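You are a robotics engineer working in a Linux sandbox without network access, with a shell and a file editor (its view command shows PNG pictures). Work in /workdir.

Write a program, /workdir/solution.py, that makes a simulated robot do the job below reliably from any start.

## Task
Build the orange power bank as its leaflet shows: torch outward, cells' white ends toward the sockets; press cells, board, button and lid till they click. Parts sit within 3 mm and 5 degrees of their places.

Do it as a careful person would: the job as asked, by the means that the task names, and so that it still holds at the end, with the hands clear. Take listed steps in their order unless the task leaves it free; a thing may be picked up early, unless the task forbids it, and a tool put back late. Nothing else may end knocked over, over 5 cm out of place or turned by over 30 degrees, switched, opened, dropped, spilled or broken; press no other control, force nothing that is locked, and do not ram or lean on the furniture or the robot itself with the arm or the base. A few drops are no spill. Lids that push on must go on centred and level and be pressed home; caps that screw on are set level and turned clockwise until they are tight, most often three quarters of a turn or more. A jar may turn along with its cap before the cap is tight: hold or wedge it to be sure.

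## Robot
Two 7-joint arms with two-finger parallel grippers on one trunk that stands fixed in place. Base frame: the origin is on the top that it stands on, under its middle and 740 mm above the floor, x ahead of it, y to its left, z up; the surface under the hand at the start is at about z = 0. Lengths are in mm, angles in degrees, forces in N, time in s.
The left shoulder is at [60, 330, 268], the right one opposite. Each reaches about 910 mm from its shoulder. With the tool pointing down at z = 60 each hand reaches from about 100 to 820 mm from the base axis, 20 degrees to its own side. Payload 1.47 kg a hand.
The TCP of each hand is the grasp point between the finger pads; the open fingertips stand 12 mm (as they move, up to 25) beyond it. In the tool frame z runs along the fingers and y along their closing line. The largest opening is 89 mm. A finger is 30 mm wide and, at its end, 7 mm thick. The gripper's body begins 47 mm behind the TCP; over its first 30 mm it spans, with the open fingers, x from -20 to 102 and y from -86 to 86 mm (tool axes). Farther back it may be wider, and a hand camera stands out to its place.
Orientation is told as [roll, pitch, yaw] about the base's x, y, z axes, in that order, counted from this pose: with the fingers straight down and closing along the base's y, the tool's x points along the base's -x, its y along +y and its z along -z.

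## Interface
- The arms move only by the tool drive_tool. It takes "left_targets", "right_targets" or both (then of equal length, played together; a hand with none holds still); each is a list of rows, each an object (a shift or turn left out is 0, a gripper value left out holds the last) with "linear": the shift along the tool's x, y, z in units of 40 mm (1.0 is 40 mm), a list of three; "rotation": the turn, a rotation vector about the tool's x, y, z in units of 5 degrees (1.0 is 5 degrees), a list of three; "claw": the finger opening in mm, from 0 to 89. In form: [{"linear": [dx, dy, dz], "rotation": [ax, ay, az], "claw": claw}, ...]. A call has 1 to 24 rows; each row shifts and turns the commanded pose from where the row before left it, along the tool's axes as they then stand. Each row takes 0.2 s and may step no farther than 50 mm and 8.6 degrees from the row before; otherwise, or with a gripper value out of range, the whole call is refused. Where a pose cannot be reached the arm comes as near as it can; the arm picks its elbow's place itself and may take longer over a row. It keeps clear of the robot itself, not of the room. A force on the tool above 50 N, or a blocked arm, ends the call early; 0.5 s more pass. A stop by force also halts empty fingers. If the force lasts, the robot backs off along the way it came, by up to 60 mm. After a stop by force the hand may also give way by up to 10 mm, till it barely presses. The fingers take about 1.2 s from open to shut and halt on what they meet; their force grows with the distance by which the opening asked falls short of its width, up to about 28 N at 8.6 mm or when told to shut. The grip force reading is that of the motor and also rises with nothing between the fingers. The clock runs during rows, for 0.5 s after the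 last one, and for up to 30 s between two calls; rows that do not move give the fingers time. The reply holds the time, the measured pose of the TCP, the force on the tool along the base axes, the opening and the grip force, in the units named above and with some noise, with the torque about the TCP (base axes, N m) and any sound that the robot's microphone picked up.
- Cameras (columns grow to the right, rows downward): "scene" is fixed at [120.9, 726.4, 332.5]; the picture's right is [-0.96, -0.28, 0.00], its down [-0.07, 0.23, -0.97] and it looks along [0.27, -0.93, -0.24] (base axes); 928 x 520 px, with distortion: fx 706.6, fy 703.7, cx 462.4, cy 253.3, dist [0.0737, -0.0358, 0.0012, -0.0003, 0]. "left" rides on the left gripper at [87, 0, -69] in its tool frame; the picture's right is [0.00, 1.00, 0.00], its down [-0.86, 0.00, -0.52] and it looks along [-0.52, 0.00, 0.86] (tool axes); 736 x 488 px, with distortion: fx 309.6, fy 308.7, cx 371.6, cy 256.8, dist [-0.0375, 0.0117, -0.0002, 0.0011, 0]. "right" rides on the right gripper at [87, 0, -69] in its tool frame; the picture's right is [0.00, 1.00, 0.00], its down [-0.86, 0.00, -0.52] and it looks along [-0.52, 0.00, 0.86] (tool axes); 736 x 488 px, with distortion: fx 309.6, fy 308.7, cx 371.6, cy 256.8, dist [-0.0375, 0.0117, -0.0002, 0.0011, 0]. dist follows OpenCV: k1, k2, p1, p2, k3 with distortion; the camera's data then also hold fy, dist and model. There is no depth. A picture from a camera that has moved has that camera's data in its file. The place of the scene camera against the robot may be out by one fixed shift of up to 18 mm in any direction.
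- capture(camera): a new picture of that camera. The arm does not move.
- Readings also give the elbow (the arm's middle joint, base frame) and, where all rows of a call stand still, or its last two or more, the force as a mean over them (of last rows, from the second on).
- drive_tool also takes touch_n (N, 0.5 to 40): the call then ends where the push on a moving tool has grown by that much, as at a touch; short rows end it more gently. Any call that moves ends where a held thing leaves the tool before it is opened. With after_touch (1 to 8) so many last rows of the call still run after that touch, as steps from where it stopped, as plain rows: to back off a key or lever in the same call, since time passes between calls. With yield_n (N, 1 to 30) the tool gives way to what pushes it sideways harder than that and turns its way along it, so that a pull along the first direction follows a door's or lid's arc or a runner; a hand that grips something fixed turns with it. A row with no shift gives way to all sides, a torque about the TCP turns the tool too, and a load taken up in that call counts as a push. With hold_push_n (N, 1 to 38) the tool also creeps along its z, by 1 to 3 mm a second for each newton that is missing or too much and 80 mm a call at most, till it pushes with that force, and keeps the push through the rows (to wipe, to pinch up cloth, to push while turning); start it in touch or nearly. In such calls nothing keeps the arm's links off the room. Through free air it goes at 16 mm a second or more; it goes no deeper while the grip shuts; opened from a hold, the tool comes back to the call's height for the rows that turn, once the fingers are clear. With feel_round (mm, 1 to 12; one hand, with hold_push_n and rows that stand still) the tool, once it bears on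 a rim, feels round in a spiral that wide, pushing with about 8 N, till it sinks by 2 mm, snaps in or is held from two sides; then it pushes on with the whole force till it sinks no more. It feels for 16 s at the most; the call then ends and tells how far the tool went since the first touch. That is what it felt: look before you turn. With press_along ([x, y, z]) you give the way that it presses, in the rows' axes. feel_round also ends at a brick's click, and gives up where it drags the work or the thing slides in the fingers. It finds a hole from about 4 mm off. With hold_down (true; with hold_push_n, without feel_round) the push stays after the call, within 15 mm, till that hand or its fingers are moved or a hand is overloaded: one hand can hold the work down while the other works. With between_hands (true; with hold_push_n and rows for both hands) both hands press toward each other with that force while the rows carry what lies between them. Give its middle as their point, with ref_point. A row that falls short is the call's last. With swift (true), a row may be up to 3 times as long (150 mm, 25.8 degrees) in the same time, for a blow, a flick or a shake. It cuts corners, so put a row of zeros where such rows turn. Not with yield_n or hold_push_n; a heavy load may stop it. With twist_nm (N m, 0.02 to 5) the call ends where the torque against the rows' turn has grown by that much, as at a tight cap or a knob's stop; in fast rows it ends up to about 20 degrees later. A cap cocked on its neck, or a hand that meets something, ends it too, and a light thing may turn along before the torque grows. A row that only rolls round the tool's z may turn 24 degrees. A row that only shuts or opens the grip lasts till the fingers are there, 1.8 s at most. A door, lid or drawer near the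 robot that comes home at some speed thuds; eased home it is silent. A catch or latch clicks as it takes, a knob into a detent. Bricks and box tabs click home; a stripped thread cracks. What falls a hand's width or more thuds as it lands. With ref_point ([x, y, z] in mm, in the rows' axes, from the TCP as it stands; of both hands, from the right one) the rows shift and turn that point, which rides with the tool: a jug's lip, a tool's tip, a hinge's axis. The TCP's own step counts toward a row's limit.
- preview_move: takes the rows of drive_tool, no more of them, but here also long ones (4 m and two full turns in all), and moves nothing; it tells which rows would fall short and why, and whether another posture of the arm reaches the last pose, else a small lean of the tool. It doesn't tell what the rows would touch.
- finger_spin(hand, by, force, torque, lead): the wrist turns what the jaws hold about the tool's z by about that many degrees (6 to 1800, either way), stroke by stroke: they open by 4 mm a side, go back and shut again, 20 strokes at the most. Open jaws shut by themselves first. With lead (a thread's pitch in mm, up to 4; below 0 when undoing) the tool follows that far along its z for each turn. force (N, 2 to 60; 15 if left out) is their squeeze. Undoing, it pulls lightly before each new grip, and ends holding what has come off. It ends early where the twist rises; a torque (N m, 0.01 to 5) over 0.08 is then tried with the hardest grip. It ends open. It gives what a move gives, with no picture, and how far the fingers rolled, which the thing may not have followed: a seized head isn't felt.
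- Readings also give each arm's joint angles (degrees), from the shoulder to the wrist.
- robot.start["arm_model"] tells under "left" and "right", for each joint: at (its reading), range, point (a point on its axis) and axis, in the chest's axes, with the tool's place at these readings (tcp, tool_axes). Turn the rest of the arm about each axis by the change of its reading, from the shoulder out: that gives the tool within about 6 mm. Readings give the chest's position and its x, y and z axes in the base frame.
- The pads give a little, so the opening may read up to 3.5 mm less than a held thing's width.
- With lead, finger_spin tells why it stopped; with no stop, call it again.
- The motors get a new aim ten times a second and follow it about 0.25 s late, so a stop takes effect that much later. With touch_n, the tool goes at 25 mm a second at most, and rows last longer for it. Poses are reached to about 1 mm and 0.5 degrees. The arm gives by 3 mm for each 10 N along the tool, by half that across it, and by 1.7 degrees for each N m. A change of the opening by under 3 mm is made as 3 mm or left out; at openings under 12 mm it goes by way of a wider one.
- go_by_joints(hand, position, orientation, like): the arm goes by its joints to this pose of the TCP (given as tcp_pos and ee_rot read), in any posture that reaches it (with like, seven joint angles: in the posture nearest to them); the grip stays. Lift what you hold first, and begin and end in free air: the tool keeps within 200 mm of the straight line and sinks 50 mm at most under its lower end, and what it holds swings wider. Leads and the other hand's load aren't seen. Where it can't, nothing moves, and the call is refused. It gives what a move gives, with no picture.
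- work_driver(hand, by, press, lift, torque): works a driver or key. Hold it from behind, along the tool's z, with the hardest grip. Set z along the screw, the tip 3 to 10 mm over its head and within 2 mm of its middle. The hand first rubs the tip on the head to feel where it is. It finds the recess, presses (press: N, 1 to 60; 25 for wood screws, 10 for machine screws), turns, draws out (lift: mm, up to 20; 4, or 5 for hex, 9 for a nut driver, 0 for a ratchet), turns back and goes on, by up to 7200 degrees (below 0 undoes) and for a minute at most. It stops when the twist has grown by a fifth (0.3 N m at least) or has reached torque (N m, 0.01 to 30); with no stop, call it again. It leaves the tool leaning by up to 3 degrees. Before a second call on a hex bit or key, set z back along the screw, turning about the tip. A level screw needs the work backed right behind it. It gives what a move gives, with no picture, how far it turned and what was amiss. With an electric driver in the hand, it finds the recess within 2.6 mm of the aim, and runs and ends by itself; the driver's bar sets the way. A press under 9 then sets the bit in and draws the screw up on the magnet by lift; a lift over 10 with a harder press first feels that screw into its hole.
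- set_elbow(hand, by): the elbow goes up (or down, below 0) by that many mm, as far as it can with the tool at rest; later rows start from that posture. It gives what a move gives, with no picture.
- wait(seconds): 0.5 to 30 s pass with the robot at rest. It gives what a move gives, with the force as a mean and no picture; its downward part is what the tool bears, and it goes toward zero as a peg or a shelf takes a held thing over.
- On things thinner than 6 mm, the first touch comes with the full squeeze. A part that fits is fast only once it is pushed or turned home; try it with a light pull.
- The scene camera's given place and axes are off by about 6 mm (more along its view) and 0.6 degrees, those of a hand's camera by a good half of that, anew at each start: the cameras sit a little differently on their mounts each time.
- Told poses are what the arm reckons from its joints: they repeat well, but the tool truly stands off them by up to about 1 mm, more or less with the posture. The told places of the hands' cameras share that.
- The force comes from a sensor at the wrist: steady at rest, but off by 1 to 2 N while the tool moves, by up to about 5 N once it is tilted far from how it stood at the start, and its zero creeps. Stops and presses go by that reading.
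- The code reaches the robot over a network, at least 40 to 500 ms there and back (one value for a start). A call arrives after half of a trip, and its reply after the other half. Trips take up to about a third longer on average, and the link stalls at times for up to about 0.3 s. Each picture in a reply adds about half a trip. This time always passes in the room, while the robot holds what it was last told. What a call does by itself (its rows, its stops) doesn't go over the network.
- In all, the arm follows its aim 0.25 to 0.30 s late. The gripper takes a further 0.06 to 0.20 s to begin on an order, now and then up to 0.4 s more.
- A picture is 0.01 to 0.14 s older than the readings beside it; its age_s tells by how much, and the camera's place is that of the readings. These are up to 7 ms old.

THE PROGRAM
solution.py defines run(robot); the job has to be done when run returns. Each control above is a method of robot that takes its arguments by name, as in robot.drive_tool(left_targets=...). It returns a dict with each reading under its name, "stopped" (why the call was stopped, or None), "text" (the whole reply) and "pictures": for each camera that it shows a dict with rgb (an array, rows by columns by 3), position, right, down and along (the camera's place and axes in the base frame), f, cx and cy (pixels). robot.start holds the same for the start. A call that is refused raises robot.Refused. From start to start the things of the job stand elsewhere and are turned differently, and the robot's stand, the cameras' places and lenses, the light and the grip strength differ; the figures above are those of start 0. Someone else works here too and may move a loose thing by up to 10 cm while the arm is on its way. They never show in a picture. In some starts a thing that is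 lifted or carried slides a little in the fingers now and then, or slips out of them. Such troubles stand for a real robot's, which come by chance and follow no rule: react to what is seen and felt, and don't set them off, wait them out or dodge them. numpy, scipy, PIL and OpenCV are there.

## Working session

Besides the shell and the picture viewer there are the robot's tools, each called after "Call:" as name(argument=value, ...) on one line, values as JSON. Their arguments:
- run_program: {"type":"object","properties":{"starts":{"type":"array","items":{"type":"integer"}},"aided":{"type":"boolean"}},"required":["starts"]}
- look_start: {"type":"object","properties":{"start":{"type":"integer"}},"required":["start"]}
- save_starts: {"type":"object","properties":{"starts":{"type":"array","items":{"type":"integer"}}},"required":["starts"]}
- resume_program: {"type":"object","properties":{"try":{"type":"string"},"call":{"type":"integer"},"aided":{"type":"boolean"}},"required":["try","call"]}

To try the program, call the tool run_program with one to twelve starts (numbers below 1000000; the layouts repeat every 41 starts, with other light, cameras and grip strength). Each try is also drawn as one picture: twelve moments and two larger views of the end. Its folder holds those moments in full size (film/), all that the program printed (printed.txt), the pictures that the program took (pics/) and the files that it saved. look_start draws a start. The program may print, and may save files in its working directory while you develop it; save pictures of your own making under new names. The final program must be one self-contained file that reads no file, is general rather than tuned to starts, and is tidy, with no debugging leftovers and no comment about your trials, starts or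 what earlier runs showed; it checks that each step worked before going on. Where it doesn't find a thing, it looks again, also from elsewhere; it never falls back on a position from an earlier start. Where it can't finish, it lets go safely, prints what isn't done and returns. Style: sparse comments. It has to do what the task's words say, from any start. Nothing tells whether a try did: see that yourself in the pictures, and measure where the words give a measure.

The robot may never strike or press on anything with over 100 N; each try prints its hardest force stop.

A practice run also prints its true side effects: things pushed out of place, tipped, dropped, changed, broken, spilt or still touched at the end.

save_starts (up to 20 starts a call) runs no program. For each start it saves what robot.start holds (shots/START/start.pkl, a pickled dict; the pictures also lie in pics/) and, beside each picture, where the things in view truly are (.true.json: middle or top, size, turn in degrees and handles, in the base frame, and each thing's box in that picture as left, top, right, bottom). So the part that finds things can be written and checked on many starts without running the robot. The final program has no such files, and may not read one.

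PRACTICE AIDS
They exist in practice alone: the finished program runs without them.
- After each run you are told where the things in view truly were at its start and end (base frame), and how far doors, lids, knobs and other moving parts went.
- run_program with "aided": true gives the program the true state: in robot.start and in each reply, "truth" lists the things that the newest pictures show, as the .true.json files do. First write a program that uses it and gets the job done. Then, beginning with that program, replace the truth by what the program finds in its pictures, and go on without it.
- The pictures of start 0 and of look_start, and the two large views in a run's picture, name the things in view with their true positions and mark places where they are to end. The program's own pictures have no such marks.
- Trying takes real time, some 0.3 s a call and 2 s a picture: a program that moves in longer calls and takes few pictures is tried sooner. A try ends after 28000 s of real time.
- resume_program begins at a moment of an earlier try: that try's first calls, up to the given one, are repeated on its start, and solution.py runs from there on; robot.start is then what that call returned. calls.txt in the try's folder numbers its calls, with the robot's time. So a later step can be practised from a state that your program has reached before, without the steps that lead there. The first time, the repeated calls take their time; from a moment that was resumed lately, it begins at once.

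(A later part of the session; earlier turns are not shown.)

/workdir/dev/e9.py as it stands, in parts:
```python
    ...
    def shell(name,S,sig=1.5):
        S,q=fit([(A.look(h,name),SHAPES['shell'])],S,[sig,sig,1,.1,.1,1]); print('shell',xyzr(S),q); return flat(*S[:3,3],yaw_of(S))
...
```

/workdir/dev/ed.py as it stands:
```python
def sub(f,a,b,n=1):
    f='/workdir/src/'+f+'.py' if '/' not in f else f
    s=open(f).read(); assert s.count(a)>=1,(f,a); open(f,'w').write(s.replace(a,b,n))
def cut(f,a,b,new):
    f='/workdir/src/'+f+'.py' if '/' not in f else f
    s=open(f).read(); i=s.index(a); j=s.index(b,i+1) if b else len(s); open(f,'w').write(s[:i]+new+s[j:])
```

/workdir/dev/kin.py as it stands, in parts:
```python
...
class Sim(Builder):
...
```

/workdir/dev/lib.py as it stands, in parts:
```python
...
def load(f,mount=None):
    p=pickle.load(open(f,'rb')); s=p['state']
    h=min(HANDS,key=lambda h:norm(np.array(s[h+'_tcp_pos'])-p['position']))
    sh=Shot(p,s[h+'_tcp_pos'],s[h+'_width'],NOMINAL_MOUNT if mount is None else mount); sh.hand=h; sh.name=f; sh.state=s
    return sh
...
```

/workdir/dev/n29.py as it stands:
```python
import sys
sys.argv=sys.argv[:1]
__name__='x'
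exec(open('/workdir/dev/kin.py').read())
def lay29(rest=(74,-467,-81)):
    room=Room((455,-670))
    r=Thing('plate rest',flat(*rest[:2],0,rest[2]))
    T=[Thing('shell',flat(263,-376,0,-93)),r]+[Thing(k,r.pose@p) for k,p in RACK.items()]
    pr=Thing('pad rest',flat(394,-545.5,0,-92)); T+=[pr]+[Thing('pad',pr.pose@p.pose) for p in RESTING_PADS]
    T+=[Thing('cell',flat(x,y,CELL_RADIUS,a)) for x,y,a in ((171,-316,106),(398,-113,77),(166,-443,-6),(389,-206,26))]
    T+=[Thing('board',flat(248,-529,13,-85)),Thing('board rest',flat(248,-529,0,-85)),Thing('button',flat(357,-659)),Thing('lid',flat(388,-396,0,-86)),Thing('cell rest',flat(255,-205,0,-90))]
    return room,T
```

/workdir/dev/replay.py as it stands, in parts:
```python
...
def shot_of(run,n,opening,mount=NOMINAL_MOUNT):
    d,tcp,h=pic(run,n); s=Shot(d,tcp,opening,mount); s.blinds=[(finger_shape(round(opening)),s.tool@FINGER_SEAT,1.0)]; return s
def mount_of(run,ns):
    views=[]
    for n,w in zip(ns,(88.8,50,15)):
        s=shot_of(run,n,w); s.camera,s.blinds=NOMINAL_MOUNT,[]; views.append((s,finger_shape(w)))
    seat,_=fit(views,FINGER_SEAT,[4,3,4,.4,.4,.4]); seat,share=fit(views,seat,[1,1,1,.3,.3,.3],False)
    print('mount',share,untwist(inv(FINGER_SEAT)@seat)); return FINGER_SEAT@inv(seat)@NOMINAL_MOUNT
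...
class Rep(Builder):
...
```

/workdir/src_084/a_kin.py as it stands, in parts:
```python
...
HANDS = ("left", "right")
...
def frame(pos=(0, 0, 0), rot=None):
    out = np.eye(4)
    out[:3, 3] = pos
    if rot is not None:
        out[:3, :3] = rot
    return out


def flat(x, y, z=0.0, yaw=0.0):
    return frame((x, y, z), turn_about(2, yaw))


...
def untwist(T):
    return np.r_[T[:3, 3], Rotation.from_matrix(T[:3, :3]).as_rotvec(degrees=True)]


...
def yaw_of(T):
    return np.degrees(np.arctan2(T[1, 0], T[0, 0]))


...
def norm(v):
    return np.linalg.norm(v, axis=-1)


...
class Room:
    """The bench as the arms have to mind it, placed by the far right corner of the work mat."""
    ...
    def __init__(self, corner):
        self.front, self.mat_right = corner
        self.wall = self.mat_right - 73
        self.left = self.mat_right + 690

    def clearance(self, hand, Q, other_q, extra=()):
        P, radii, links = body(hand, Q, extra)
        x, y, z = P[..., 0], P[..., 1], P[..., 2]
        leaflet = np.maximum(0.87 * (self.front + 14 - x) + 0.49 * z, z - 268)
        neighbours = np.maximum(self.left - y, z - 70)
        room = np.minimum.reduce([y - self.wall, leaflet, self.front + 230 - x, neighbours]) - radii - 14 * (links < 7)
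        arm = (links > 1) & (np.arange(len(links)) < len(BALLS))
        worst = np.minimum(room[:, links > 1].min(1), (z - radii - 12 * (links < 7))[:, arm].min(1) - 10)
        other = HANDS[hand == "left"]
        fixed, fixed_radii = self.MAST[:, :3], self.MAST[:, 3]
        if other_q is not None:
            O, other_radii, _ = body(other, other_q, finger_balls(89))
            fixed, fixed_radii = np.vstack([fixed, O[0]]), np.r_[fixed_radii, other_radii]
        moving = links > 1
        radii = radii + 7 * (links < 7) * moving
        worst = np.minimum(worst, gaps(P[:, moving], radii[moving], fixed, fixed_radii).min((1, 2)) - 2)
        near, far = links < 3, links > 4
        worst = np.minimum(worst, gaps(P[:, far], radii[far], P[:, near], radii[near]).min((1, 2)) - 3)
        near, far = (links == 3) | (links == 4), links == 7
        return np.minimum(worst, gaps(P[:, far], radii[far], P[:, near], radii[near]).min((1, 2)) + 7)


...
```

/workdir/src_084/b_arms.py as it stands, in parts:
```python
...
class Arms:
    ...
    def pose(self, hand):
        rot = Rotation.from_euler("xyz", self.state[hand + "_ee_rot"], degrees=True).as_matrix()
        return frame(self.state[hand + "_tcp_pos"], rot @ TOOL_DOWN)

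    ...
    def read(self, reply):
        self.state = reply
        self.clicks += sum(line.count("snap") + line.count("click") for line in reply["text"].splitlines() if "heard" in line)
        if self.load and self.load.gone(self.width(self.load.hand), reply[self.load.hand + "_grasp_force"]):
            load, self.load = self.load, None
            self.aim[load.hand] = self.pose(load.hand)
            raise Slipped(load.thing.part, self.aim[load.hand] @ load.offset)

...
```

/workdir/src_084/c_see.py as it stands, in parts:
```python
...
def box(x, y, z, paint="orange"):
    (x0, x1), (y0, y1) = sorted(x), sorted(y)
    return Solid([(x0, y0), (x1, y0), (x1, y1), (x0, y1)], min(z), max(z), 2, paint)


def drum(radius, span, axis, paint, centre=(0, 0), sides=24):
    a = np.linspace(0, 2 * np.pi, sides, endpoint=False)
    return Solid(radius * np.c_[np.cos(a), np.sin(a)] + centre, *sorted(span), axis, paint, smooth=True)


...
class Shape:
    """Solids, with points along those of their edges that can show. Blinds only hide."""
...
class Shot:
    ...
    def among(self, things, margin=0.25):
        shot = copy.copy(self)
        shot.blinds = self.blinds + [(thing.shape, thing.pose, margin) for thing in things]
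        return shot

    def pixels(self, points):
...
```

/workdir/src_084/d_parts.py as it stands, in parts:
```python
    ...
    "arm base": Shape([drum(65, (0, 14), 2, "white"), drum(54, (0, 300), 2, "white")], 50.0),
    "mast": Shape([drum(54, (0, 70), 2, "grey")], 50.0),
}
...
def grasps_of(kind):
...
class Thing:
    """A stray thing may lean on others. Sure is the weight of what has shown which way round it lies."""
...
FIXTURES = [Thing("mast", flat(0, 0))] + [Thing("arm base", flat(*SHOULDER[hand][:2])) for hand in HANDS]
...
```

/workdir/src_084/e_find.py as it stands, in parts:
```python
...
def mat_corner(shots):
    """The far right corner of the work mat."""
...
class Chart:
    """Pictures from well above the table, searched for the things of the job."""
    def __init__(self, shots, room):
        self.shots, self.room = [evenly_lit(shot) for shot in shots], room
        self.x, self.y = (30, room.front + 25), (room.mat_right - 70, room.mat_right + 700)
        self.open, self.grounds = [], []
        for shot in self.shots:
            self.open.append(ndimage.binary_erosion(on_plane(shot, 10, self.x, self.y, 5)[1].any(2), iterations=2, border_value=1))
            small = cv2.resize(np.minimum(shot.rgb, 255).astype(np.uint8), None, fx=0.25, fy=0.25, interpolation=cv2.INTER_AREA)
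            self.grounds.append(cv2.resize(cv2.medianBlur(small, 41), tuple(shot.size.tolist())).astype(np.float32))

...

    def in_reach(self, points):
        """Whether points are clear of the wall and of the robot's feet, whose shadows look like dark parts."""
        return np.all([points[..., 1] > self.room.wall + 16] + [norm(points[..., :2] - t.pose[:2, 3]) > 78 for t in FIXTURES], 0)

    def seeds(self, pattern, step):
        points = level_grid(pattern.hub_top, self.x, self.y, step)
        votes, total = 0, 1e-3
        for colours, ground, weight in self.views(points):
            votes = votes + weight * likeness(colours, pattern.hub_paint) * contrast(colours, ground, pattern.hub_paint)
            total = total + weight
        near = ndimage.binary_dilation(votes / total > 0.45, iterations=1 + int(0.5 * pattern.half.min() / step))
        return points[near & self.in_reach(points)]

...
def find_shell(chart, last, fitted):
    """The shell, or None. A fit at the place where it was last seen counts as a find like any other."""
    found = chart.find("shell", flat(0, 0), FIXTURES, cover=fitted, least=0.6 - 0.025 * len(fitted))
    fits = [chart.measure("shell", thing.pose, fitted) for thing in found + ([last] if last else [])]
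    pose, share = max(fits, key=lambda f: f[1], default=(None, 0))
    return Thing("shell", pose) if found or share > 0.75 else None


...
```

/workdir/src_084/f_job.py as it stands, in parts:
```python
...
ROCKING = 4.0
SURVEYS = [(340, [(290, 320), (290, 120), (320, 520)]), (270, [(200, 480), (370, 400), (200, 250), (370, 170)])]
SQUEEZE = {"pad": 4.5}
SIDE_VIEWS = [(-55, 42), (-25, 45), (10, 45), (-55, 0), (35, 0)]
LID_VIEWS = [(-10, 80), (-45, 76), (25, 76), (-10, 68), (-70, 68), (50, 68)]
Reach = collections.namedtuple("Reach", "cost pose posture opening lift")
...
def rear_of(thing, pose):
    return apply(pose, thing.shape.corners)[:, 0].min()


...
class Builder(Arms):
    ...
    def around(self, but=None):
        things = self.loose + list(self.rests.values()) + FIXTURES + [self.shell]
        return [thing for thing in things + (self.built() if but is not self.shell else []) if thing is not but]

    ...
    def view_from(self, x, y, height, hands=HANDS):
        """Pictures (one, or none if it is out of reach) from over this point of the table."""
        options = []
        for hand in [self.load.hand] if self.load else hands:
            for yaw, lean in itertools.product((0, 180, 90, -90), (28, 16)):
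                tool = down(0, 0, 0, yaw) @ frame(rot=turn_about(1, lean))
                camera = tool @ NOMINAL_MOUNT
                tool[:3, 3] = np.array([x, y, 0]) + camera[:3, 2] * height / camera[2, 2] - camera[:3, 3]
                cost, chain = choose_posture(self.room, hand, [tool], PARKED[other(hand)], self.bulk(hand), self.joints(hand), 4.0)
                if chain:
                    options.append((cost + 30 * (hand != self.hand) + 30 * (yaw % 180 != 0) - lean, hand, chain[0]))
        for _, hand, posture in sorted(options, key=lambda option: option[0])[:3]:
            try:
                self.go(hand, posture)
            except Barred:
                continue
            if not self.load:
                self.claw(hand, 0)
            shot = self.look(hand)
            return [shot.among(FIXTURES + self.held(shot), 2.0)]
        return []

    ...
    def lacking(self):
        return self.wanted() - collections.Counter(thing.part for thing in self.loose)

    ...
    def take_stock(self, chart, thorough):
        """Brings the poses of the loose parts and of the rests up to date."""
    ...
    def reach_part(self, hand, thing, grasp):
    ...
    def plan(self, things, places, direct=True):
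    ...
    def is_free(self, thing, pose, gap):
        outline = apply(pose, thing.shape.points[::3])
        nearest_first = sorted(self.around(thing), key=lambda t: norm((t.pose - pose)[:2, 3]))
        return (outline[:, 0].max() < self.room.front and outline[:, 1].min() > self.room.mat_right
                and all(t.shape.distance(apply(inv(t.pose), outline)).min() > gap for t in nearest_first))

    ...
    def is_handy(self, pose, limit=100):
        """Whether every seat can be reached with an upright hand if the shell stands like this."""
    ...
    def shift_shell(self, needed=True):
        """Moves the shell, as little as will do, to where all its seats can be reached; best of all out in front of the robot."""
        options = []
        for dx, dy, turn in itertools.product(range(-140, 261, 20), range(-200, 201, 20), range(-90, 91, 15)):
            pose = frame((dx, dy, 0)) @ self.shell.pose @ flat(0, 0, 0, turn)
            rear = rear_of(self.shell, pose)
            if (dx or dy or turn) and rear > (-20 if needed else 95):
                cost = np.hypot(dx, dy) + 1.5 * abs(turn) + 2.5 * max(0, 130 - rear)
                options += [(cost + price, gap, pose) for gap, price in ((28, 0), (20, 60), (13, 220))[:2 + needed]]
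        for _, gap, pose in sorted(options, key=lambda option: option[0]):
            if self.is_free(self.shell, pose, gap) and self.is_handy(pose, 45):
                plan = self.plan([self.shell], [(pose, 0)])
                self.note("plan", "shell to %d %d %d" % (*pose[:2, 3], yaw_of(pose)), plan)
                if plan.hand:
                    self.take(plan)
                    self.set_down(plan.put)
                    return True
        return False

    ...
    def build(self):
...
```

View /tmp/b.png

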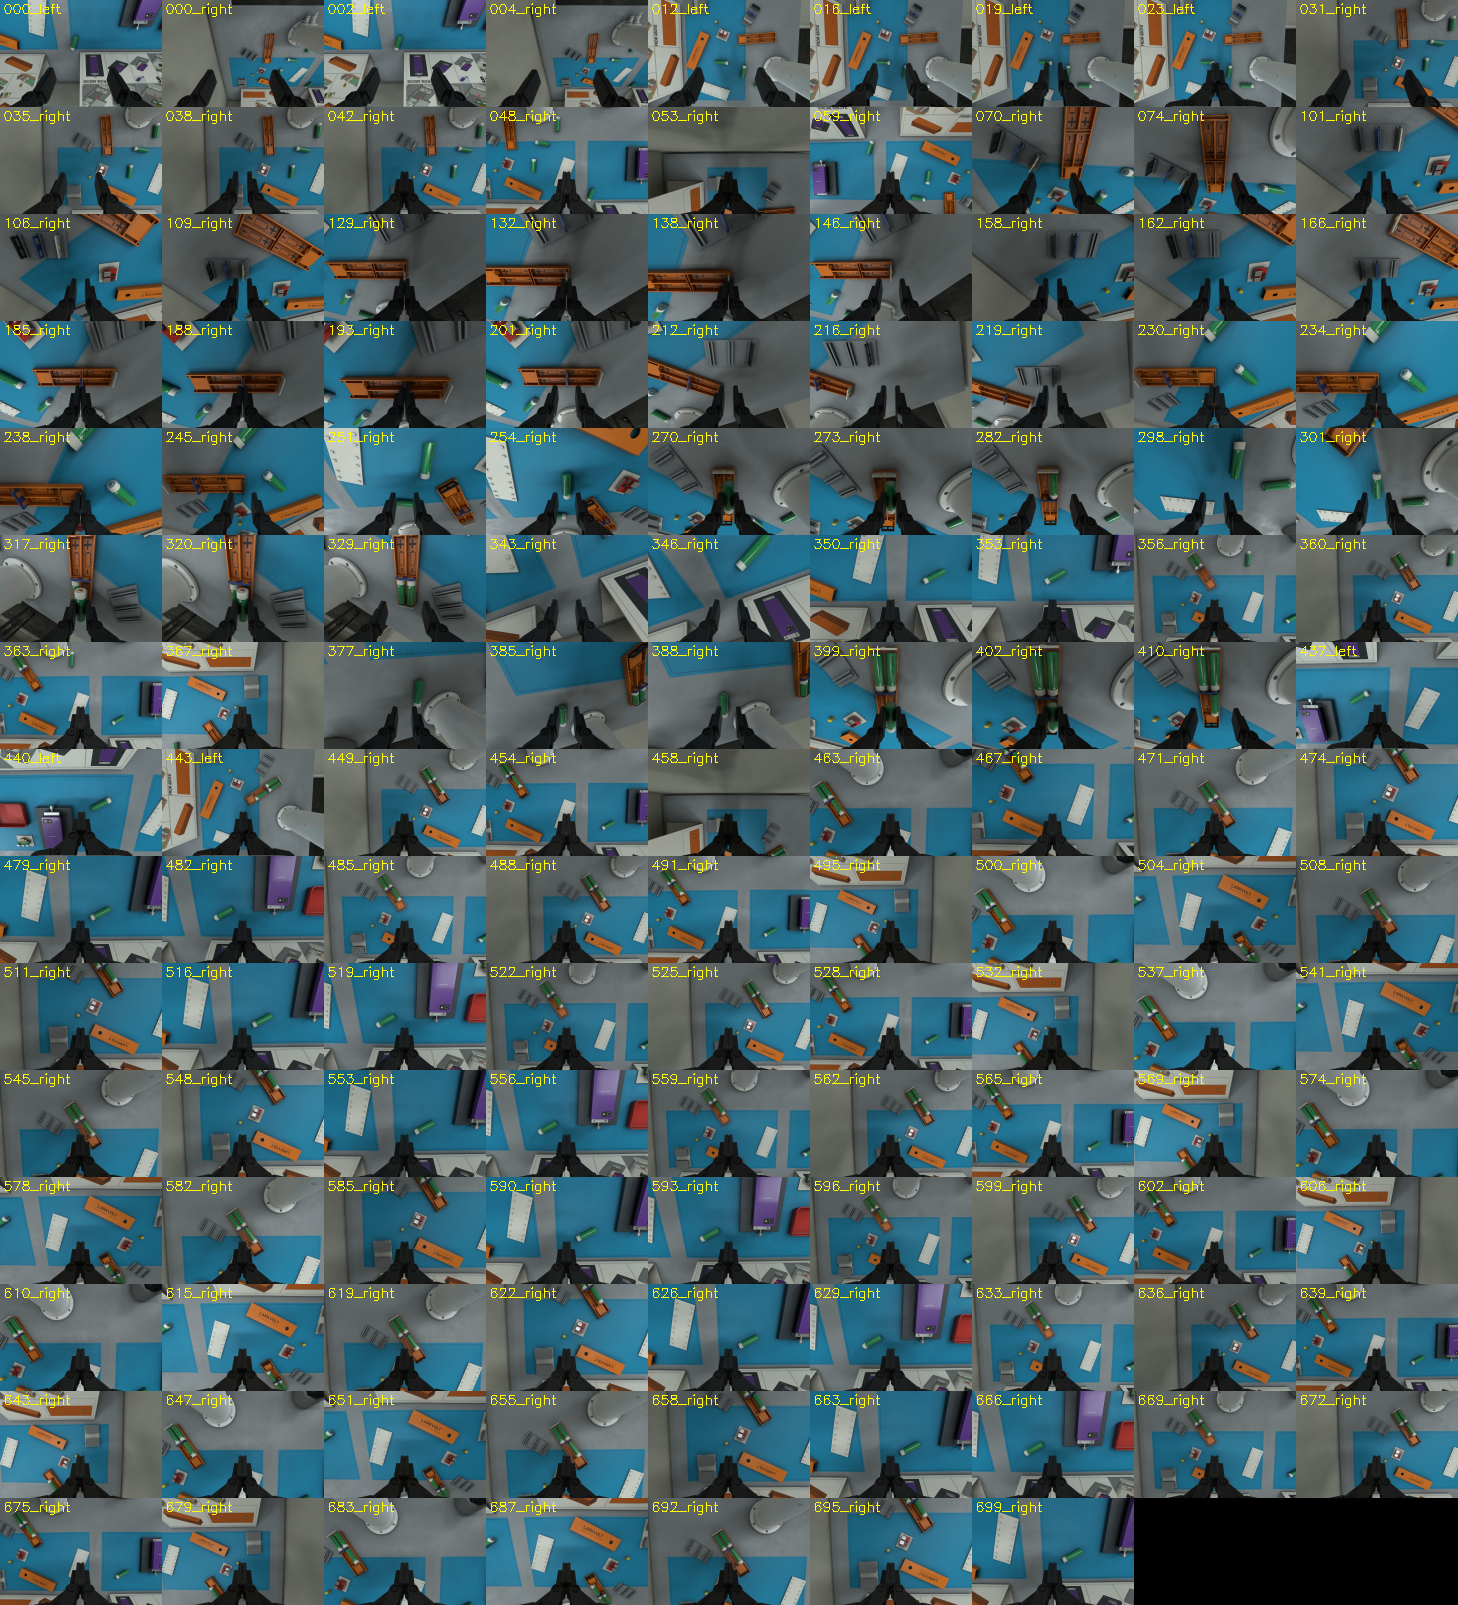

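View /tmp/a.png

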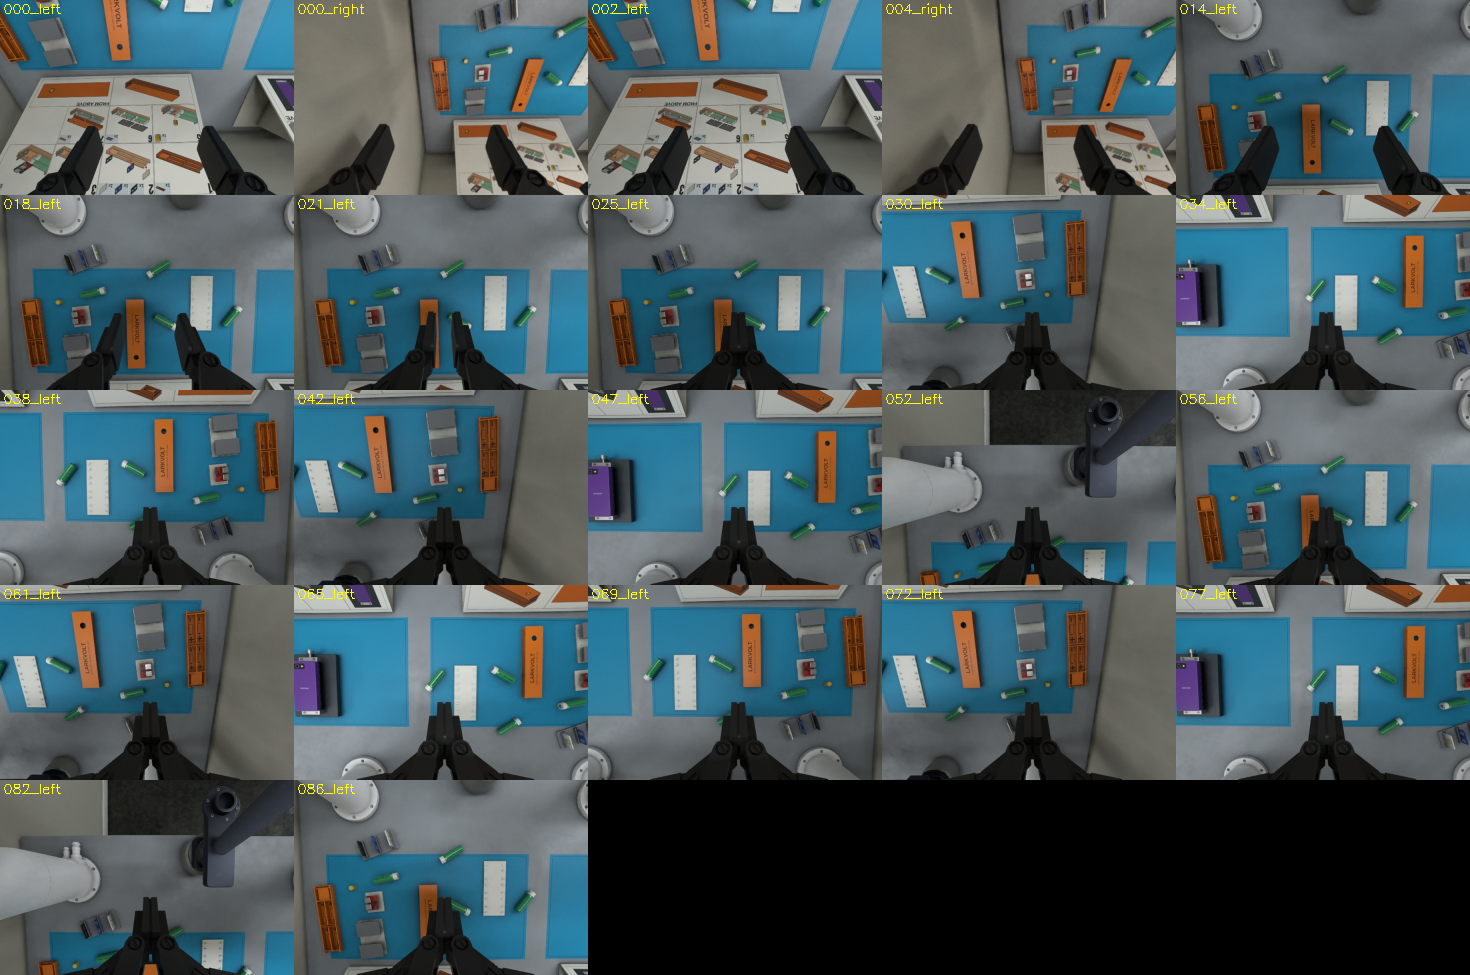

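```bash
cd /workdir; cat dev/kin.py; cat dev/tight.py | head -60; ls runs | grep -E 'start(26|67|108|149|190|231)$'
```

```text
"""Kinematic dry run of the whole job on random layouts."""
import pickle,sys,time,os,traceback
os.environ['OMP_NUM_THREADS']=os.environ['OPENBLAS_NUM_THREADS']='1'
SRC=os.environ.get('SRC','/workdir/src')
for f in ('a_kin','b_arms','c_see','d_parts','e_find','f_job'): exec(open(f'{SRC}/{f}.py').read())
np.set_printoptions(precision=1,suppress=True,linewidth=200)
LAY=pickle.load(open('/workdir/dev/layouts.pkl','rb'))
class Fake:
    class Refused(Exception): pass
    def __init__(s):
        s.q={'left':np.array([43.0,-15.3,-5.4,119.2,-1.5,75.9,-141.7]),'right':np.array([19.3,-25.1,-3.4,132.8,-1.5,72.5,-163.3])}
        s.w={h:89. for h in HANDS}; s.n=0; s.path=0; s.start=s.reply(); s.short=0
    def reply(s,stopped=None):
        s.n+=1; o={'stopped':stopped,'text':''}
        for h in HANDS:
            T=tool_at(h,s.q[h]); o[h+'_tcp_pos']=T[:3,3]; o[h+'_ee_rot']=Rotation.from_matrix(T[:3,:3]@TOOL_DOWN).as_euler('xyz',degrees=True)
            o[h+'_joint angles']=s.q[h]; o[h+'_width']=s.w[h]; o[h+'_grasp_force']=20; o[h+'_ft_force']=[0,0,0]
        return o
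    def wait(s,seconds): return s.reply()
    def preview_move(s,**k): return {'text':''}
    def drive_tool(s,left_targets=None,right_targets=None,**k):
        h='left' if left_targets else 'right'; T=tool_at(h,s.q[h])
        for row in left_targets or right_targets:
            T=T@twist(np.r_[40*np.array(row.get('linear',(0,0,0))),5*np.array(row.get('rotation',(0,0,0)))])
            if 'claw' in row: s.w[h]=row['claw']
        Q,ok=follow(h,s.q[h],T); s.q[h]=Q[0]; s.short+=not ok[0]
        return s.reply()
    def go_by_joints(s,hand,position,orientation,like):
        s.path+=norm((np.array(like)-s.q[hand])*JOINT_WEIGHT); s.q[hand]=np.array(like); return s.reply()
def layout(seed,cramp=False):
    r=np.random.default_rng(seed); front=r.choice([505,505,505,505,455])
    new=r.choice([-420,-420,-420,-470,-520,-620,-670,-720]); room=Room((front,new)); d=front-505
    out=[Thing('cell rest',flat(305+d,new+465,0,-90))]
    for kind,xs,ys in (('plate rest',(140,275),(80,270)),('board rest',(235,440),(95,275)),('pad rest',(310,465),(30,235))):
        for _ in range(5000):
            t=Thing(kind,flat(r.uniform(*xs)+d*(kind!='plate rest'),new+r.uniform(*ys),0,-90+r.uniform(-24,24))); P=apply(t.pose,t.shape.points[::3])
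            if norm(t.pose[:2,3]-[60,-330])>115 and all(o.shape.distance(apply(inv(o.pose),P)).min()>20 for o in out+FIXTURES): break
        out.append(t)
        out+=[Thing(k,t.pose@p) for k,p in RACK.items()] if kind=='plate rest' else [Thing('board',t.pose@flat(.8,0,13))] if kind=='board rest' else [Thing('pad',t.pose@p.pose) for p in RESTING_PADS]
    for kind in ('shell','lid','cell','cell','cell','cell','button'):
        for _ in range(5000):
            x=r.uniform(50,front-15 if kind!='shell' else 370 if not cramp else 170); y=new+r.uniform(15,590 if kind!='shell' else 520)
            if kind=='shell' and not cramp and r.uniform()<.5: x=r.uniform(200,370)
            t=Thing(kind,flat(x,y,RESTING.get(kind,0),r.uniform(0,360))); P=apply(t.pose,t.shape.points[::3])
            if P[:,0].max()<front+15 and P[:,1].min()>new-25 and norm(t.pose[:2,3]-[60,-330])>160 and norm(t.pose[:2,3])>135 and all(o.shape.distance(apply(inv(o.pose),P)).min()>(45 if o in FIXTURES else 22) for o in out+FIXTURES): break
        out.append(t)
    return room,out
class Sim(Builder):
    verbose=False
    def __init__(s,room,things):
        super().__init__(Fake()); s.room=room; s.events=[]; s.worst=0; s.slow=0
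        s.shell=[t for t in things if t.kind=='shell'][0]; s.rests={t.kind:t for t in things if 'rest' in t.kind}
        s.loose=[t for t in things if t.kind!='shell' and 'rest' not in t.kind]; s.first=True; s.fitlog=[]
    def note(s,what,kind,*a):
        if what=='again': s.events.append('%d:%s'%(len(s.fitted),str(kind)[:34]))
        if what=='plan' and (kind.startswith('shell') or kind.startswith('relay')) and a[0].hand: s.events.append('%d:%s'%(len(s.fitted),kind))
        if s.verbose and what in('plan','again'): print(what,kind,*( (a[0].hand,round(a[0].cost),a[0].hand and a[0].pick.posture,a[0].hand and a[0].put.posture) if what=='plan' and a[0].hand else ()),flush=True)
    def look(s,hand): return Thing('pad',np.eye(4))
    def calibrate(s,hand): s.mount[hand]=NOMINAL_MOUNT
    def held(s,shot): return []
    def survey(s):
        s.rise(s.hand)
        for x,y in SURVEYS[0][1]: s.view_from(x,s.room.mat_right+y,SURVEYS[0][0])
        s.stale=False
    def sight(s,hand,thing): s.side_looks(hand,SIDE_VIEWS,1+(thing.part in SLOTS))
    def sight_shell(s,*a): pass
    def sight_load(s,*a): pass
    def check_pads(s,*a): pass
    def check(s,*a): pass
    def in_slot(s,seat): return True
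    def grip(s,hand,thing,grasp,opening):
        s.line(hand,thing.pose@grasp.pose); s.claw(hand,grasp.width); return inv(grasp.pose)
    def lower(s,goal,entry,stop): s.line(s.load.hand,raised(goal,max(stop,0))); return max(stop,0)
    def hook_on(s,goal,end): s.line(s.load.hand,goal); return 0
    def press(s,kind,seat):
        if kind in PRESS_SPOTS: goal=s.poise(kind,seat,PRESS_SPOTS[kind][0]); s.line(s.hand,raised(goal,HOVER))
    def go(s,hand,posture):
        t=time.process_time()
        try: super().go(hand,posture)
        finally: s.slow=max(s.slow,time.process_time()-t)
        s.fitlog.append((hand,posture))
    carry=0; tours=()
    def travel(s,hand,goal):
        s.leg=[]; super().travel(hand,goal)
        if s.load and s.load.hand==hand and s.leg:
            P=np.vstack(s.leg); L=norm(np.diff(P,axis=0)).sum(); s.carry+=L
            if L>750 or P[:,0].min()<-40 or P[:,2].max()>250: s.events.append('TOUR %d:%s L%d x%d z%d'%(len(s.fitted),s.load.thing.kind[:4],L,P[:,0].min(),P[:,2].max()))
    leg=[]
    def by_joints(s,hand,q,splits=3):
        s.leg.append(np.array([tool_at(hand,s.joints(hand))[:3,3],tool_at(hand,q)[:3,3]])); return super().by_joints(hand,q,splits)
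Thing.among=lambda s,*a:s
def dry(seed,cramp=False,verbose=False):
    room,things=layout(seed,cramp); B=Sim(room,things); B.verbose=verbose; t=time.process_time(); p0=B.shell.pose
    try: B.build(); res='ok'
    except Trouble as e: res='FAIL %s'%e
    except Exception: res='CRASH '+traceback.format_exc()[-600:]
    flips=sum(q[5]<0 or abs(q[4])>100 for h,q in B.fitlog); ev=collections.Counter(B.events)
    print(seed,res,'| room %d shell %s %d -> %s %d | cpu %d slow %d path %d flips %d/%d short %d carry %d |'%(room.mat_right,p0[:2,3].round(),yaw_of(p0),B.shell.pose[:2,3].round(),yaw_of(B.shell.pose),time.process_time()-t,B.slow,B.robot.path,flips,len(B.fitlog),B.robot.short,B.carry),', '.join(k+(' x%d'%n if n>1 else '') for k,n in ev.items()),flush=True)
    return B
if __name__=='__main__':
    for seed in eval(sys.argv[1]): dry(seed,seed>=1000,len(sys.argv)>2)
"""Kinematic test: one part at a time in tight spots."""
import sys
ARGS=sys.argv[1:]
exec(open('/workdir/dev/n29.py').read())
def case(kind,seed):
    r=np.random.default_rng(seed); front=r.choice([505,455]); right=r.choice([-420,-520,-620,-670,-720]); room=Room((front,right))
    where=r.choice(['base','base','base','mast','front','wall']) if seed<1000 else 'base'
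    for _ in range(100000):
        yaw=r.uniform(0,360) if 'rest' not in kind else -90+r.uniform(-24,24)
        t=Thing(kind,flat(r.uniform(30,front+30),right+r.uniform(0,600 if 'rest' not in kind else 330),RESTING.get(kind,0),yaw)); P=apply(t.pose,t.shape.points[::2])
        b,m=norm(P[:,:2]-[60,-330]).min(),norm(P[:,:2]).min()
        if b<75 or m<78 or P[:,0].min()<(30 if kind!='shell' else 0) or P[:,0].max()>front+12 or P[:,1].min()<right-25: continue
        if {'base':b<(105 if seed<1000 else 88) and (seed<1000 or t.pose[0,3]<125),'mast':m<105 or 'rest' in kind and b<105,'front':P[:,0].max()>front-12,'wall':P[:,1].min()<right+10}[where]: break
    else: return None
    T=[t]+([Thing(k,t.pose@p) for k,p in RACK.items()] if kind=='plate rest' else [Thing('board',t.pose@flat(.8,0,13))] if kind=='board rest' else [Thing('pad',t.pose@p.pose) for p in RESTING_PADS] if kind=='pad rest' else [])
    if kind=='shell':
        for _ in range(1000):
            pr=Thing('plate rest',flat(r.uniform(200,300),right+r.uniform(80,250),0,-90)); P=apply(pr.pose,pr.shape.points[::3])
            if all(o.shape.distance(apply(inv(o.pose),P)).min()>50 for o in T+FIXTURES): break
        T+=[pr]+[Thing(k,pr.pose@p) for k,p in RACK.items()]
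    else:
        for _ in range(10000):
            sh=Thing('shell',flat(r.uniform(200,360),right+r.uniform(200,480),0,r.uniform(0,360))); P=apply(sh.pose,sh.shape.points[::5])
            if P[:,0].max()<front-50 and all(o.shape.distance(apply(inv(o.pose),P)).min()>(25 if o not in FIXTURES else 60) for o in T+FIXTURES): break
        T.append(sh)
    return room,T,where,b,m
def trial(kind,seed,verbose=False):
    c=case(kind,seed)
    if not c: return
    room,T,where,b,m=c; B=Sim(room,T); B.verbose=verbose; p=T[0].pose
    parts={'plate rest':list(SLOTS),'shell':list(SLOTS),'board rest':['board'],'pad rest':['pad','pad']}.get(kind,[kind])
    first=[k for k,_ in STEPS].index(parts[0]); B.todo=list(STEPS[first:]); B.fitted=[]
    B.order_lanes=lambda:None
    def fake_shove(thing,_s=B.shove):
        done=_s(thing)
        if done: thing.pose=B.lost[thing.part]; B.events.append('shove %s'%thing.pose[:2,3].round())
        if done and thing.kind in SLOTS: raise Trouble('shoved a plate')
        return done
    B.shove=fake_shove
    n=len(parts); adv=B.advance
    def advance(trouble):
        if len(B.todo)<=len(STEPS)-first-n: B.settled=True
        else: adv(trouble)
    B.advance=advance; t=time.process_time(); leans=[]; take=B.take
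    def take2(plan): leans.append('%s%d%s'%(plan.thing.kind[:2],round(180-tilt_of(plan.grasp.pose)),('' if plan.grasp.direct else 'r')+'e'*(plan.grasp.width==40.5))); take(plan)
    B.take=take2
    try: B.build(); res='ok'
    except Trouble as e: res='FAIL %s'%e
    except Exception: res='CRASH '+traceback.format_exc()[-600:]
    ev=collections.Counter(B.events)
    print(kind,seed,res,'|',where,'room %d %d at %s %d b%d m%d cpu %d |'%(room.front,room.mat_right,p[:2,3].round(),yaw_of(p),b,m,time.process_time()-t),' '.join(leans),'|',', '.join(k+(' x%d'%n if n>1 else '') for k,n in ev.items()),flush=True)
    return B
if ARGS:
    for kind in ARGS[0].split(','):
        for seed in eval(ARGS[1]): trial(kind,seed,len(ARGS)>2)
075_start26
```

```bash
cd /workdir; cat > /tmp/r3.py <<'E'
exec(open('/workdir/dev/replay.py').read())
del Thing.among
import time
run='085_start272'
M={'left':mount_of(run,(14,18,21))}
shots=[shot_of(run,n,0,M['left']).among(FIXTURES,2.) for n in (25,30,34)]
B=Rep(); B.mount=M; c=np.array(mat_corner(shots))-[5,0]; print(c); B.room=Room(c)
C=Chart(shots,B.room); B.shell=find_shell(C,None,[]); B.take_stock(C,False)
for t in B.around(): print(t.kind,t.pose[:3,3].round(),round(yaw_of(t.pose)))
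print(B.lacking())
pickle.dump((c,B.shell.pose,[(t.kind,t.pose) for t in B.loose],{k:t.pose for k,t in B.rests.items()}),open('/tmp/s272.pkl','wb'))
print('handy',B.is_handy(B.shell.pose))
for g in grasps_of('shell'):
    for h in HANDS:
        r=B.reach_part(h,B.shell,g)
        if r.cost<1e9: print(h,g.tips[:3,3].round(),untwist(g.pose)[3:].round(),round(r.cost))
E
python3 /tmp/r3.py
```

```text
mount 0.9387482223122172 [ 2.2  1.2 -2.   0.1 -0.2  0.1]
[ 503. -415.]
lid [ 387. -133.   -0.] 1
cell [214. -73.  10.] -58
cell [ 276. -246.   10.] 103
cell [340. 127.  10.] 142
cell [354. -54.   9.] 61
torch plate [ 174. -235.    4.] -70
contact plate [ 186. -271.    4.] -71
socket plate [ 199. -306.    4.] -70
board [ 341. -284.   13.] -83
button [ 302. -341.    0.] 178
pad [ 412. -297.   13.] -83
pad [ 473. -289.   13.] -82
cell rest [305.  45.  -0.] 90
plate rest [ 186. -271.   -0.] -71
board rest [ 341. -283.   -0.] -83
pad rest [ 443. -294.    0.] -83
mast [0. 0. 0.] 0
arm base [ 60. 330.   0.] 0
arm base [  60. -330.    0.] 0
shell [ 389. -413.    0.] -174
Counter()
handy False
right [0. 0. 6.] [  0. 168.   0.] 115
right [0. 0. 8.] [  0. 156.   0.] 103
right [-30.   0.   3.] [  0. 180.   0.] 113
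right [-30.   0.   6.] [  0. 168.   0.] 99
right [-30.   0.   6.] [  -0. -168.   -0.] 134
right [0. 0. 6.] [179.  -0.  19.] 117
right [0. 0. 8.] [176.  -0.  37.] 106
right [-30.   0.   3.] [180.  -0.   0.] 116
right [-30.   0.   6.] [-179.    0.   19.] 136
right [-30.   0.   6.] [179.  -0.  19.] 102
right [-30.   0.   8.] [176.  -0.  37.] 92
```

```bash
cd /workdir; sed -i 's/def in_slot(s,seat): return True/def in_slot(s,*a): return True/' dev/kin.py; grep -n "in_slot" dev/*.py; cat > /tmp/r4.py <<'E'
exec(open('/workdir/dev/n29.py').read())
c,sp,loose,rests=pickle.load(open('/tmp/s272.pkl','rb'))
T=[Thing('shell',sp)]+[Thing(k,p) for k,p in loose]+[Thing(k,p) for k,p in rests.items()]
B=Sim(Room(c),T); B.verbose=True
n=0
t=time.time()
for dx, dy, turn in itertools.product(range(-300, 261, 20), range(-200, 561, 20), range(-90, 91, 15)):
    pose = frame((dx, dy, 0)) @ sp @ flat(0, 0, 0, turn)
    if rear_of(B.shell,pose)>-20 and B.is_free(B.shell,pose,13):
        print(dx,dy,turn,[g for g in (28,20,13) if B.is_free(B.shell,pose,g)][0],round(rear_of(B.shell,pose)),B.is_handy(pose,45),B.is_handy(pose))
print(time.time()-t)
E
python3 /tmp/r4.py | awk '$6=="True"||$7=="True"||NF==1' | head -80; cat runs/075_start26/printed.txt | head
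```

```text
dev/final_071.py:1894:    def in_slot(self, seat):
dev/final_071.py:1942:                if -1.7 < height < manner.proud and self.in_slot(seat):
dev/kin.py:70:    def in_slot(s,*a): return True
-300 240 0 20 -7 False True
-300 260 -15 20 -8 False True
-300 260 0 28 -7 True True
-300 260 15 28 -7 True True
-300 260 30 28 -1 False True
-300 280 -30 20 -7 False True
-300 280 -15 28 -8 False True
-300 280 0 28 -7 False True
-300 280 15 28 -7 True True
-300 280 30 28 -1 True True
-300 280 45 28 12 False True
-300 300 0 20 -7 False True
-300 300 15 20 -7 False True
-300 300 30 20 -1 False True
-300 520 -30 28 -7 False True
-300 540 -45 28 1 False True
-300 540 -30 28 -7 False True
-300 540 -15 28 -8 False True
-300 540 0 28 -7 False True
-300 540 15 13 -7 False True
-300 560 -30 28 -7 False True
-300 560 -15 28 -8 False True
-300 560 0 28 -7 False True
-300 560 15 28 -7 False True
-300 560 30 20 -1 False True
-280 240 0 20 13 False True
-280 260 -15 13 12 True True
-280 260 0 20 13 True True
-280 260 15 20 13 True True
-280 280 -30 20 13 False True
-280 280 -15 20 12 False True
-280 280 0 13 13 False True
-280 280 15 13 13 True True
-280 280 30 13 19 True True
-280 280 45 13 32 False True
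-280 300 -15 13 12 False True
-280 520 -45 28 21 False True
-280 520 -30 20 13 False True
-280 520 -15 20 12 False True
-280 540 -45 28 21 False True
-280 540 -15 28 12 False True
-280 540 0 28 13 False True
-280 540 15 20 13 False True
-280 560 -30 28 13 False True
-280 560 0 28 13 False True
-280 560 15 28 13 True True
-280 560 30 28 19 False True
-260 240 0 13 33 False True
-260 260 -15 20 32 True True
-260 280 -30 13 33 True True
-260 280 -15 13 32 True True
-260 300 75 20 91 False True
-260 300 90 13 96 False True
-260 500 -60 20 55 False True
-260 500 -45 13 41 False True
-260 520 -60 20 55 False True
-260 520 -45 13 41 False True
-260 540 -45 13 41 False True
-260 540 -30 13 33 False True
-260 540 -15 13 32 False True
-260 540 0 28 33 True True
-260 540 15 28 33 False True
-260 540 75 28 91 False True
-260 560 -30 20 33 False True
-260 560 -15 28 32 False True
-260 560 0 28 33 False True
-260 560 15 28 33 True True
-260 560 30 28 39 False True
-240 240 0 13 53 True True
-240 260 -15 20 52 True True
-240 280 -30 20 53 True True
-240 300 -75 13 93 False True
-240 320 90 13 116 False True
-240 380 75 13 111 False True
-240 480 -75 20 93 True True
-240 480 90 20 116 False True
-240 500 -90 28 116 False True
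-240 500 -75 20 93 True True
-240 500 90 28 116 True True
-240 520 -90 28 116 False True
The power bank is built.
```

```bash
cd /workdir; ls shots | tr '\n' ' '; python3 - <<'E'
import json,glob
seen={}
for f in glob.glob('/workdir/shots/0/**/*.true.json',recursive=True)+glob.glob('/workdir/shots/3/**/*.true.json',recursive=True):
    d=json.load(open(f)); d=d if isinstance(d,list) else d.get('things',d)
    for t in d:
        if any(k in t['name'] for k in ('phone','cover','tray','leaflet','port','cell rest')): print(f.split('/')[3],t)
E
```

```text
0 1 10 11 12 13 14 15 16 17 18 19 2 20 21 22 23 24 25 26 27 28 29 3 30 31 32 33 34 4 5 6 7 8 9 0 {'name': 'leaflet', 'centre': [615.0, -147.0, 133.0], 'size': [420.0, 193.0, 265.0], 'yaw': -91.0, 'tilt': 0, 'foot_top_z': [0.0, 265.0], 'box': [156, 108, 423, 366]}
0 {'name': 'leaflet', 'centre': [615.0, -147.0, 133.0], 'size': [420.0, 193.0, 265.0], 'yaw': -91.0, 'tilt': 0, 'foot_top_z': [0.0, 265.0], 'box': [237, 256, 707, 515]}
0 {'name': 'leaflet', 'centre': [615.0, -147.0, 133.0], 'size': [420.0, 193.0, 265.0], 'yaw': -91.0, 'tilt': 0, 'foot_top_z': [0.0, 265.0], 'box': [-21, 259, 359, 517]}
3 {'name': 'leaflet', 'centre': [569.0, 200.0, 133.0], 'size': [420.0, 193.0, 265.0], 'yaw': -90.0, 'tilt': 0, 'foot_top_z': [0.0, 265.0], 'box': [-24, 129, 248, 407]}
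3 {'name': 'purple back cover', 'centre': [275.0, 200.0, 35.0], 'size': [58.0, 126.0, 10.0], 'yaw': -90.0, 'tilt': 0, 'foot_top_z': [30.0, 40.0], 'box': [147, 362, 222, 448]}
3 {'name': 'leaflet', 'centre': [569.0, 200.0, 133.0], 'size': [420.0, 193.0, 265.0], 'yaw': -90.0, 'tilt': 0, 'foot_top_z': [0.0, 265.0], 'box': [638, 361, 768, 517]}
3 {'name': 'purple back cover', 'centre': [275.0, 200.0, 35.0], 'size': [58.0, 126.0, 10.0], 'yaw': -90.0, 'tilt': 0, 'foot_top_z': [30.0, 40.0]}
3 {'name': 'leaflet', 'centre': [569.0, 200.0, 133.0], 'size': [420.0, 193.0, 265.0], 'yaw': -90.0, 'tilt': 0, 'foot_top_z': [0.0, 265.0], 'box': [377, 164, 765, 439]}
3 {'name': 'purple back cover', 'centre': [275.0, 200.0, 35.0], 'size': [58.0, 126.0, 10.0], 'yaw': -90.0, 'tilt': 0, 'foot_top_z': [30.0, 40.0], 'box': [565, -2, 641, 37]}
```

View /workdir/runs/085_start278/pics/440_left.png

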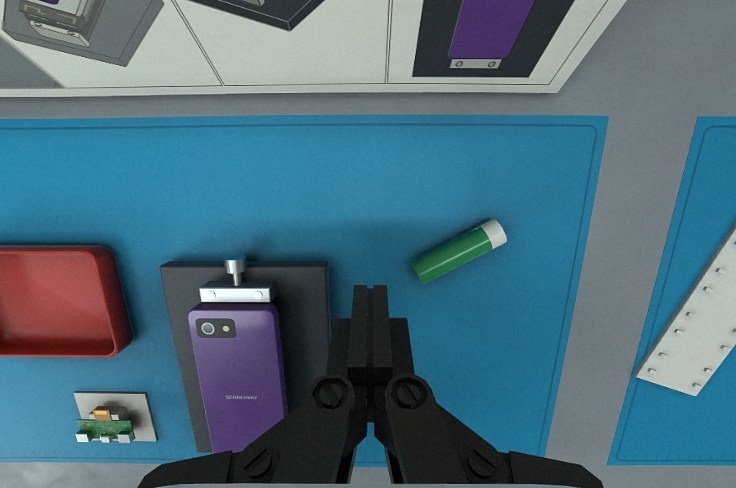

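```bash
cd /workdir; python3 - <<'E'
exec(open('/workdir/dev/replay.py').read())
s=shot_of('085_start278',440,0)
def ground(u,v,z):
    from scipy.optimize import least_squares
    return least_squares(lambda p:s.pixels(np.array([[p[0],p[1],z]]))[0]-[u,v],[380,50]).x
for n,(u,v,z) in dict(clampR=(329,263,0),clampR10=(329,263,10),clampL=(162,265,10),cell=(460,250,9),matR=(607,117,0),ourmat=(697,118,0),leafR=(558,92,0)).items(): print(n,ground(u,v,z))
E
python3 - <<'E'
exec(open('/workdir/dev/ed.py').read())
sub('a_kin','self.left = self.mat_right + 690','self.left = self.mat_right + 800')
sub('a_kin','np.maximum(self.left - y, z - 70)','np.maximum(self.left - y, z - 55)')
sub('e_find','self.x, self.y = (30, room.front + 25), (room.mat_right - 70, room.mat_right + 700)','self.x, self.y = (-20, room.front + 25), (room.wall + 3, room.left)')
cut('e_find','    def in_reach(self, points):','    def seeds(','''    def in_reach(self, points):
        """Whether points are clear of the wall, of the next bench's things and of the robot's feet, which all have dark edges."""
        clear = [norm(points[..., :2] - thing.pose[:2, 3]) > 78 for thing in FIXTURES]
        return np.all(clear + [points[..., 1] > self.room.wall + 16, points[..., 1] < self.room.left - 25], 0)

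''')
sub('d_parts','''    "mast": Shape([drum(54, (0, 70), 2, "grey")], 50.0),''','''    "mast": Shape([drum(54, (0, 70), 2, "grey")], 50.0, [box((-115, 68), (-28, 28), (82, 112)), drum(27, (70, 400), 2, "grey", sides=8)]),''')
sub('f_job','''(270, [(200, 480), (370, 400), (200, 250), (370, 170)])]''','''(270, [(330, 660), (200, 480), (370, 400), (200, 250), (370, 170)])]''')
sub('f_job','''SQUEEZE = {"pad": 4.5}
''','''SQUEEZE = {"pad": 4.5}
SHELL_SITES = [(28, 45, 0), (20, 45, 60), (13, 45, 220), (20, 100, 330), (13, 100, 450)]  # gap, effort of reaching, price
''')
cut('f_job','        options = []\n        for dx, dy, turn in','                plan = self.plan([self.shell], [(pose, 0)])','''        options = []
        for dx, dy, turn in itertools.product(range(-400, 401, 20), range(-560, 561, 20), range(-90, 91, 15)):
            x, y = self.shell.pose[:2, 3] + (dx, dy)
            if (dx or dy or turn) and 60 < x < self.room.front and 0 < y - self.room.mat_right < 600:
                pose = flat(x, y, 0, yaw_of(self.shell.pose) + turn)
                rear, way = rear_of(self.shell, pose), np.hypot(dx, dy)
                if rear > -20 if needed else rear > 95 and way < 280:
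                    cost = way + 1.5 * abs(turn) + 2.5 * max(0, 130 - rear)
                    options += [(cost + price, gap, effort, pose) for gap, effort, price in SHELL_SITES[:None if needed else 2]]
        for _, gap, effort, pose in sorted(options, key=lambda option: option[0]):
            if self.is_free(self.shell, pose, gap) and self.is_handy(pose, effort):
''')
E
grep -n "left\b" src/*.py | grep room; cat > /tmp/r4.py <<'E'
exec(open('/workdir/dev/n29.py').read())
c,sp,loose,rests=pickle.load(open('/tmp/s272.pkl','rb'))
T=[Thing('shell',sp)]+[Thing(k,p) for k,p in loose]+[Thing(k,p) for k,p in rests.items()]
B=Sim(Room(c),T); B.verbose=True
t=time.time(); B.build(); print(time.time()-t,B.events,B.shell.pose[:3,3],yaw_of(B.shell.pose))
E
python3 /tmp/r4.py
```

```text
clampR [412.2  89.5]
clampR10 [415.2  88. ]
clampL [413.3 208.6]
cell [424.6  -4. ]
matR [514.1 -98.6]
ourmat [ 514.2 -159.8]
leafR [528.9 -63.2]
src/e_find.py:121:        self.x, self.y = (-20, room.front + 25), (room.wall + 3, room.left)
src/e_find.py:152:        return np.all(clear + [points[..., 1] > self.room.wall + 16, points[..., 1] < self.room.left - 25], 0)
plan shell to 448 26 -98 right 158 [ 75.9  17.1 -87.1 143.3  17.7  49.  -32. ] [ 57.2  30.5 -13.6 102.2  -0.2  57.8 -36. ]
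plan torch plate left 145 [ 75.1  29.9   4.1 101.4  -2.7  48.8 100. ] [ 41.5  11.1 -13.6 130.7   4.1  38.6  16. ]
plan contact plate left 124 [80.2 36.7 -2.6 90.1  2.  53.2 96. ] [ 33.8  15.3   2.5 124.2  -1.   40.5  28. ]
plan socket plate left 93 [ 73.9  44.5   5.3  77.1  -4.4  58.6 100. ] [ 49.6  24.5  -3.5 110.3   2.   45.2  36. ]
plan cell left 50 [ 62.1   7.6   7.  136.2  -1.6  36.3  12. ] [ 34.6  14.7  -2.9 125.5   1.1  39.8 -68. ]
plan cell left 112 [ 43.3  15.9   9.4 124.8  -4.   39.6 -64. ] [ 38.3   7.   -4.5 137.4  -5.9  28.6 120. ]
plan cell left 48 [69.9 37.5 -0.6 90.   0.4 52.5 -8. ] [ 40.1  19.8  -0.9 117.9   0.4  42.3 120. ]
plan cell left 116 [ 26.3  -7.    9.9 153.5   2.2  33.3  -4. ] [ 47.8  12.6  -5.9 129.5  -5.9  31.4 128. ]
plan board left 45 [ 68.3  50.   -4.7  67.2   4.   63.  160. ] [ 48.8  22.8  -4.5 113.3   2.5  44.  124. ]
plan button left 50 [71.3 60.9 -2.2 49.3  2.  69.8  8. ] [ 48.9  22.1  -4.6 113.1   2.4  44.9 124. ]
plan pad left 66 [ 54.9  50.5   6.8  70.7  -0.4  48.  156. ] [ 63.4  17.8 -27.5 121.7  -3.4  48.2 -60. ]
plan pad left 93 [ 50.9  58.2   7.   56.8  -0.4  54.6 -28. ] [ 58.1  22.8 -15.2 112.   -5.   52.8 128. ]
plan lid left 40 [ 54.3  29.6   0.5 104.3  -0.3  46.   56. ] [ 34.9  16.6   3.2 122.4  -1.4  41.  -60. ]
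27.25054121017456 ['0:shell to 448 26 -98'] [448.8  26.6   0. ] -98.95125252239276
```

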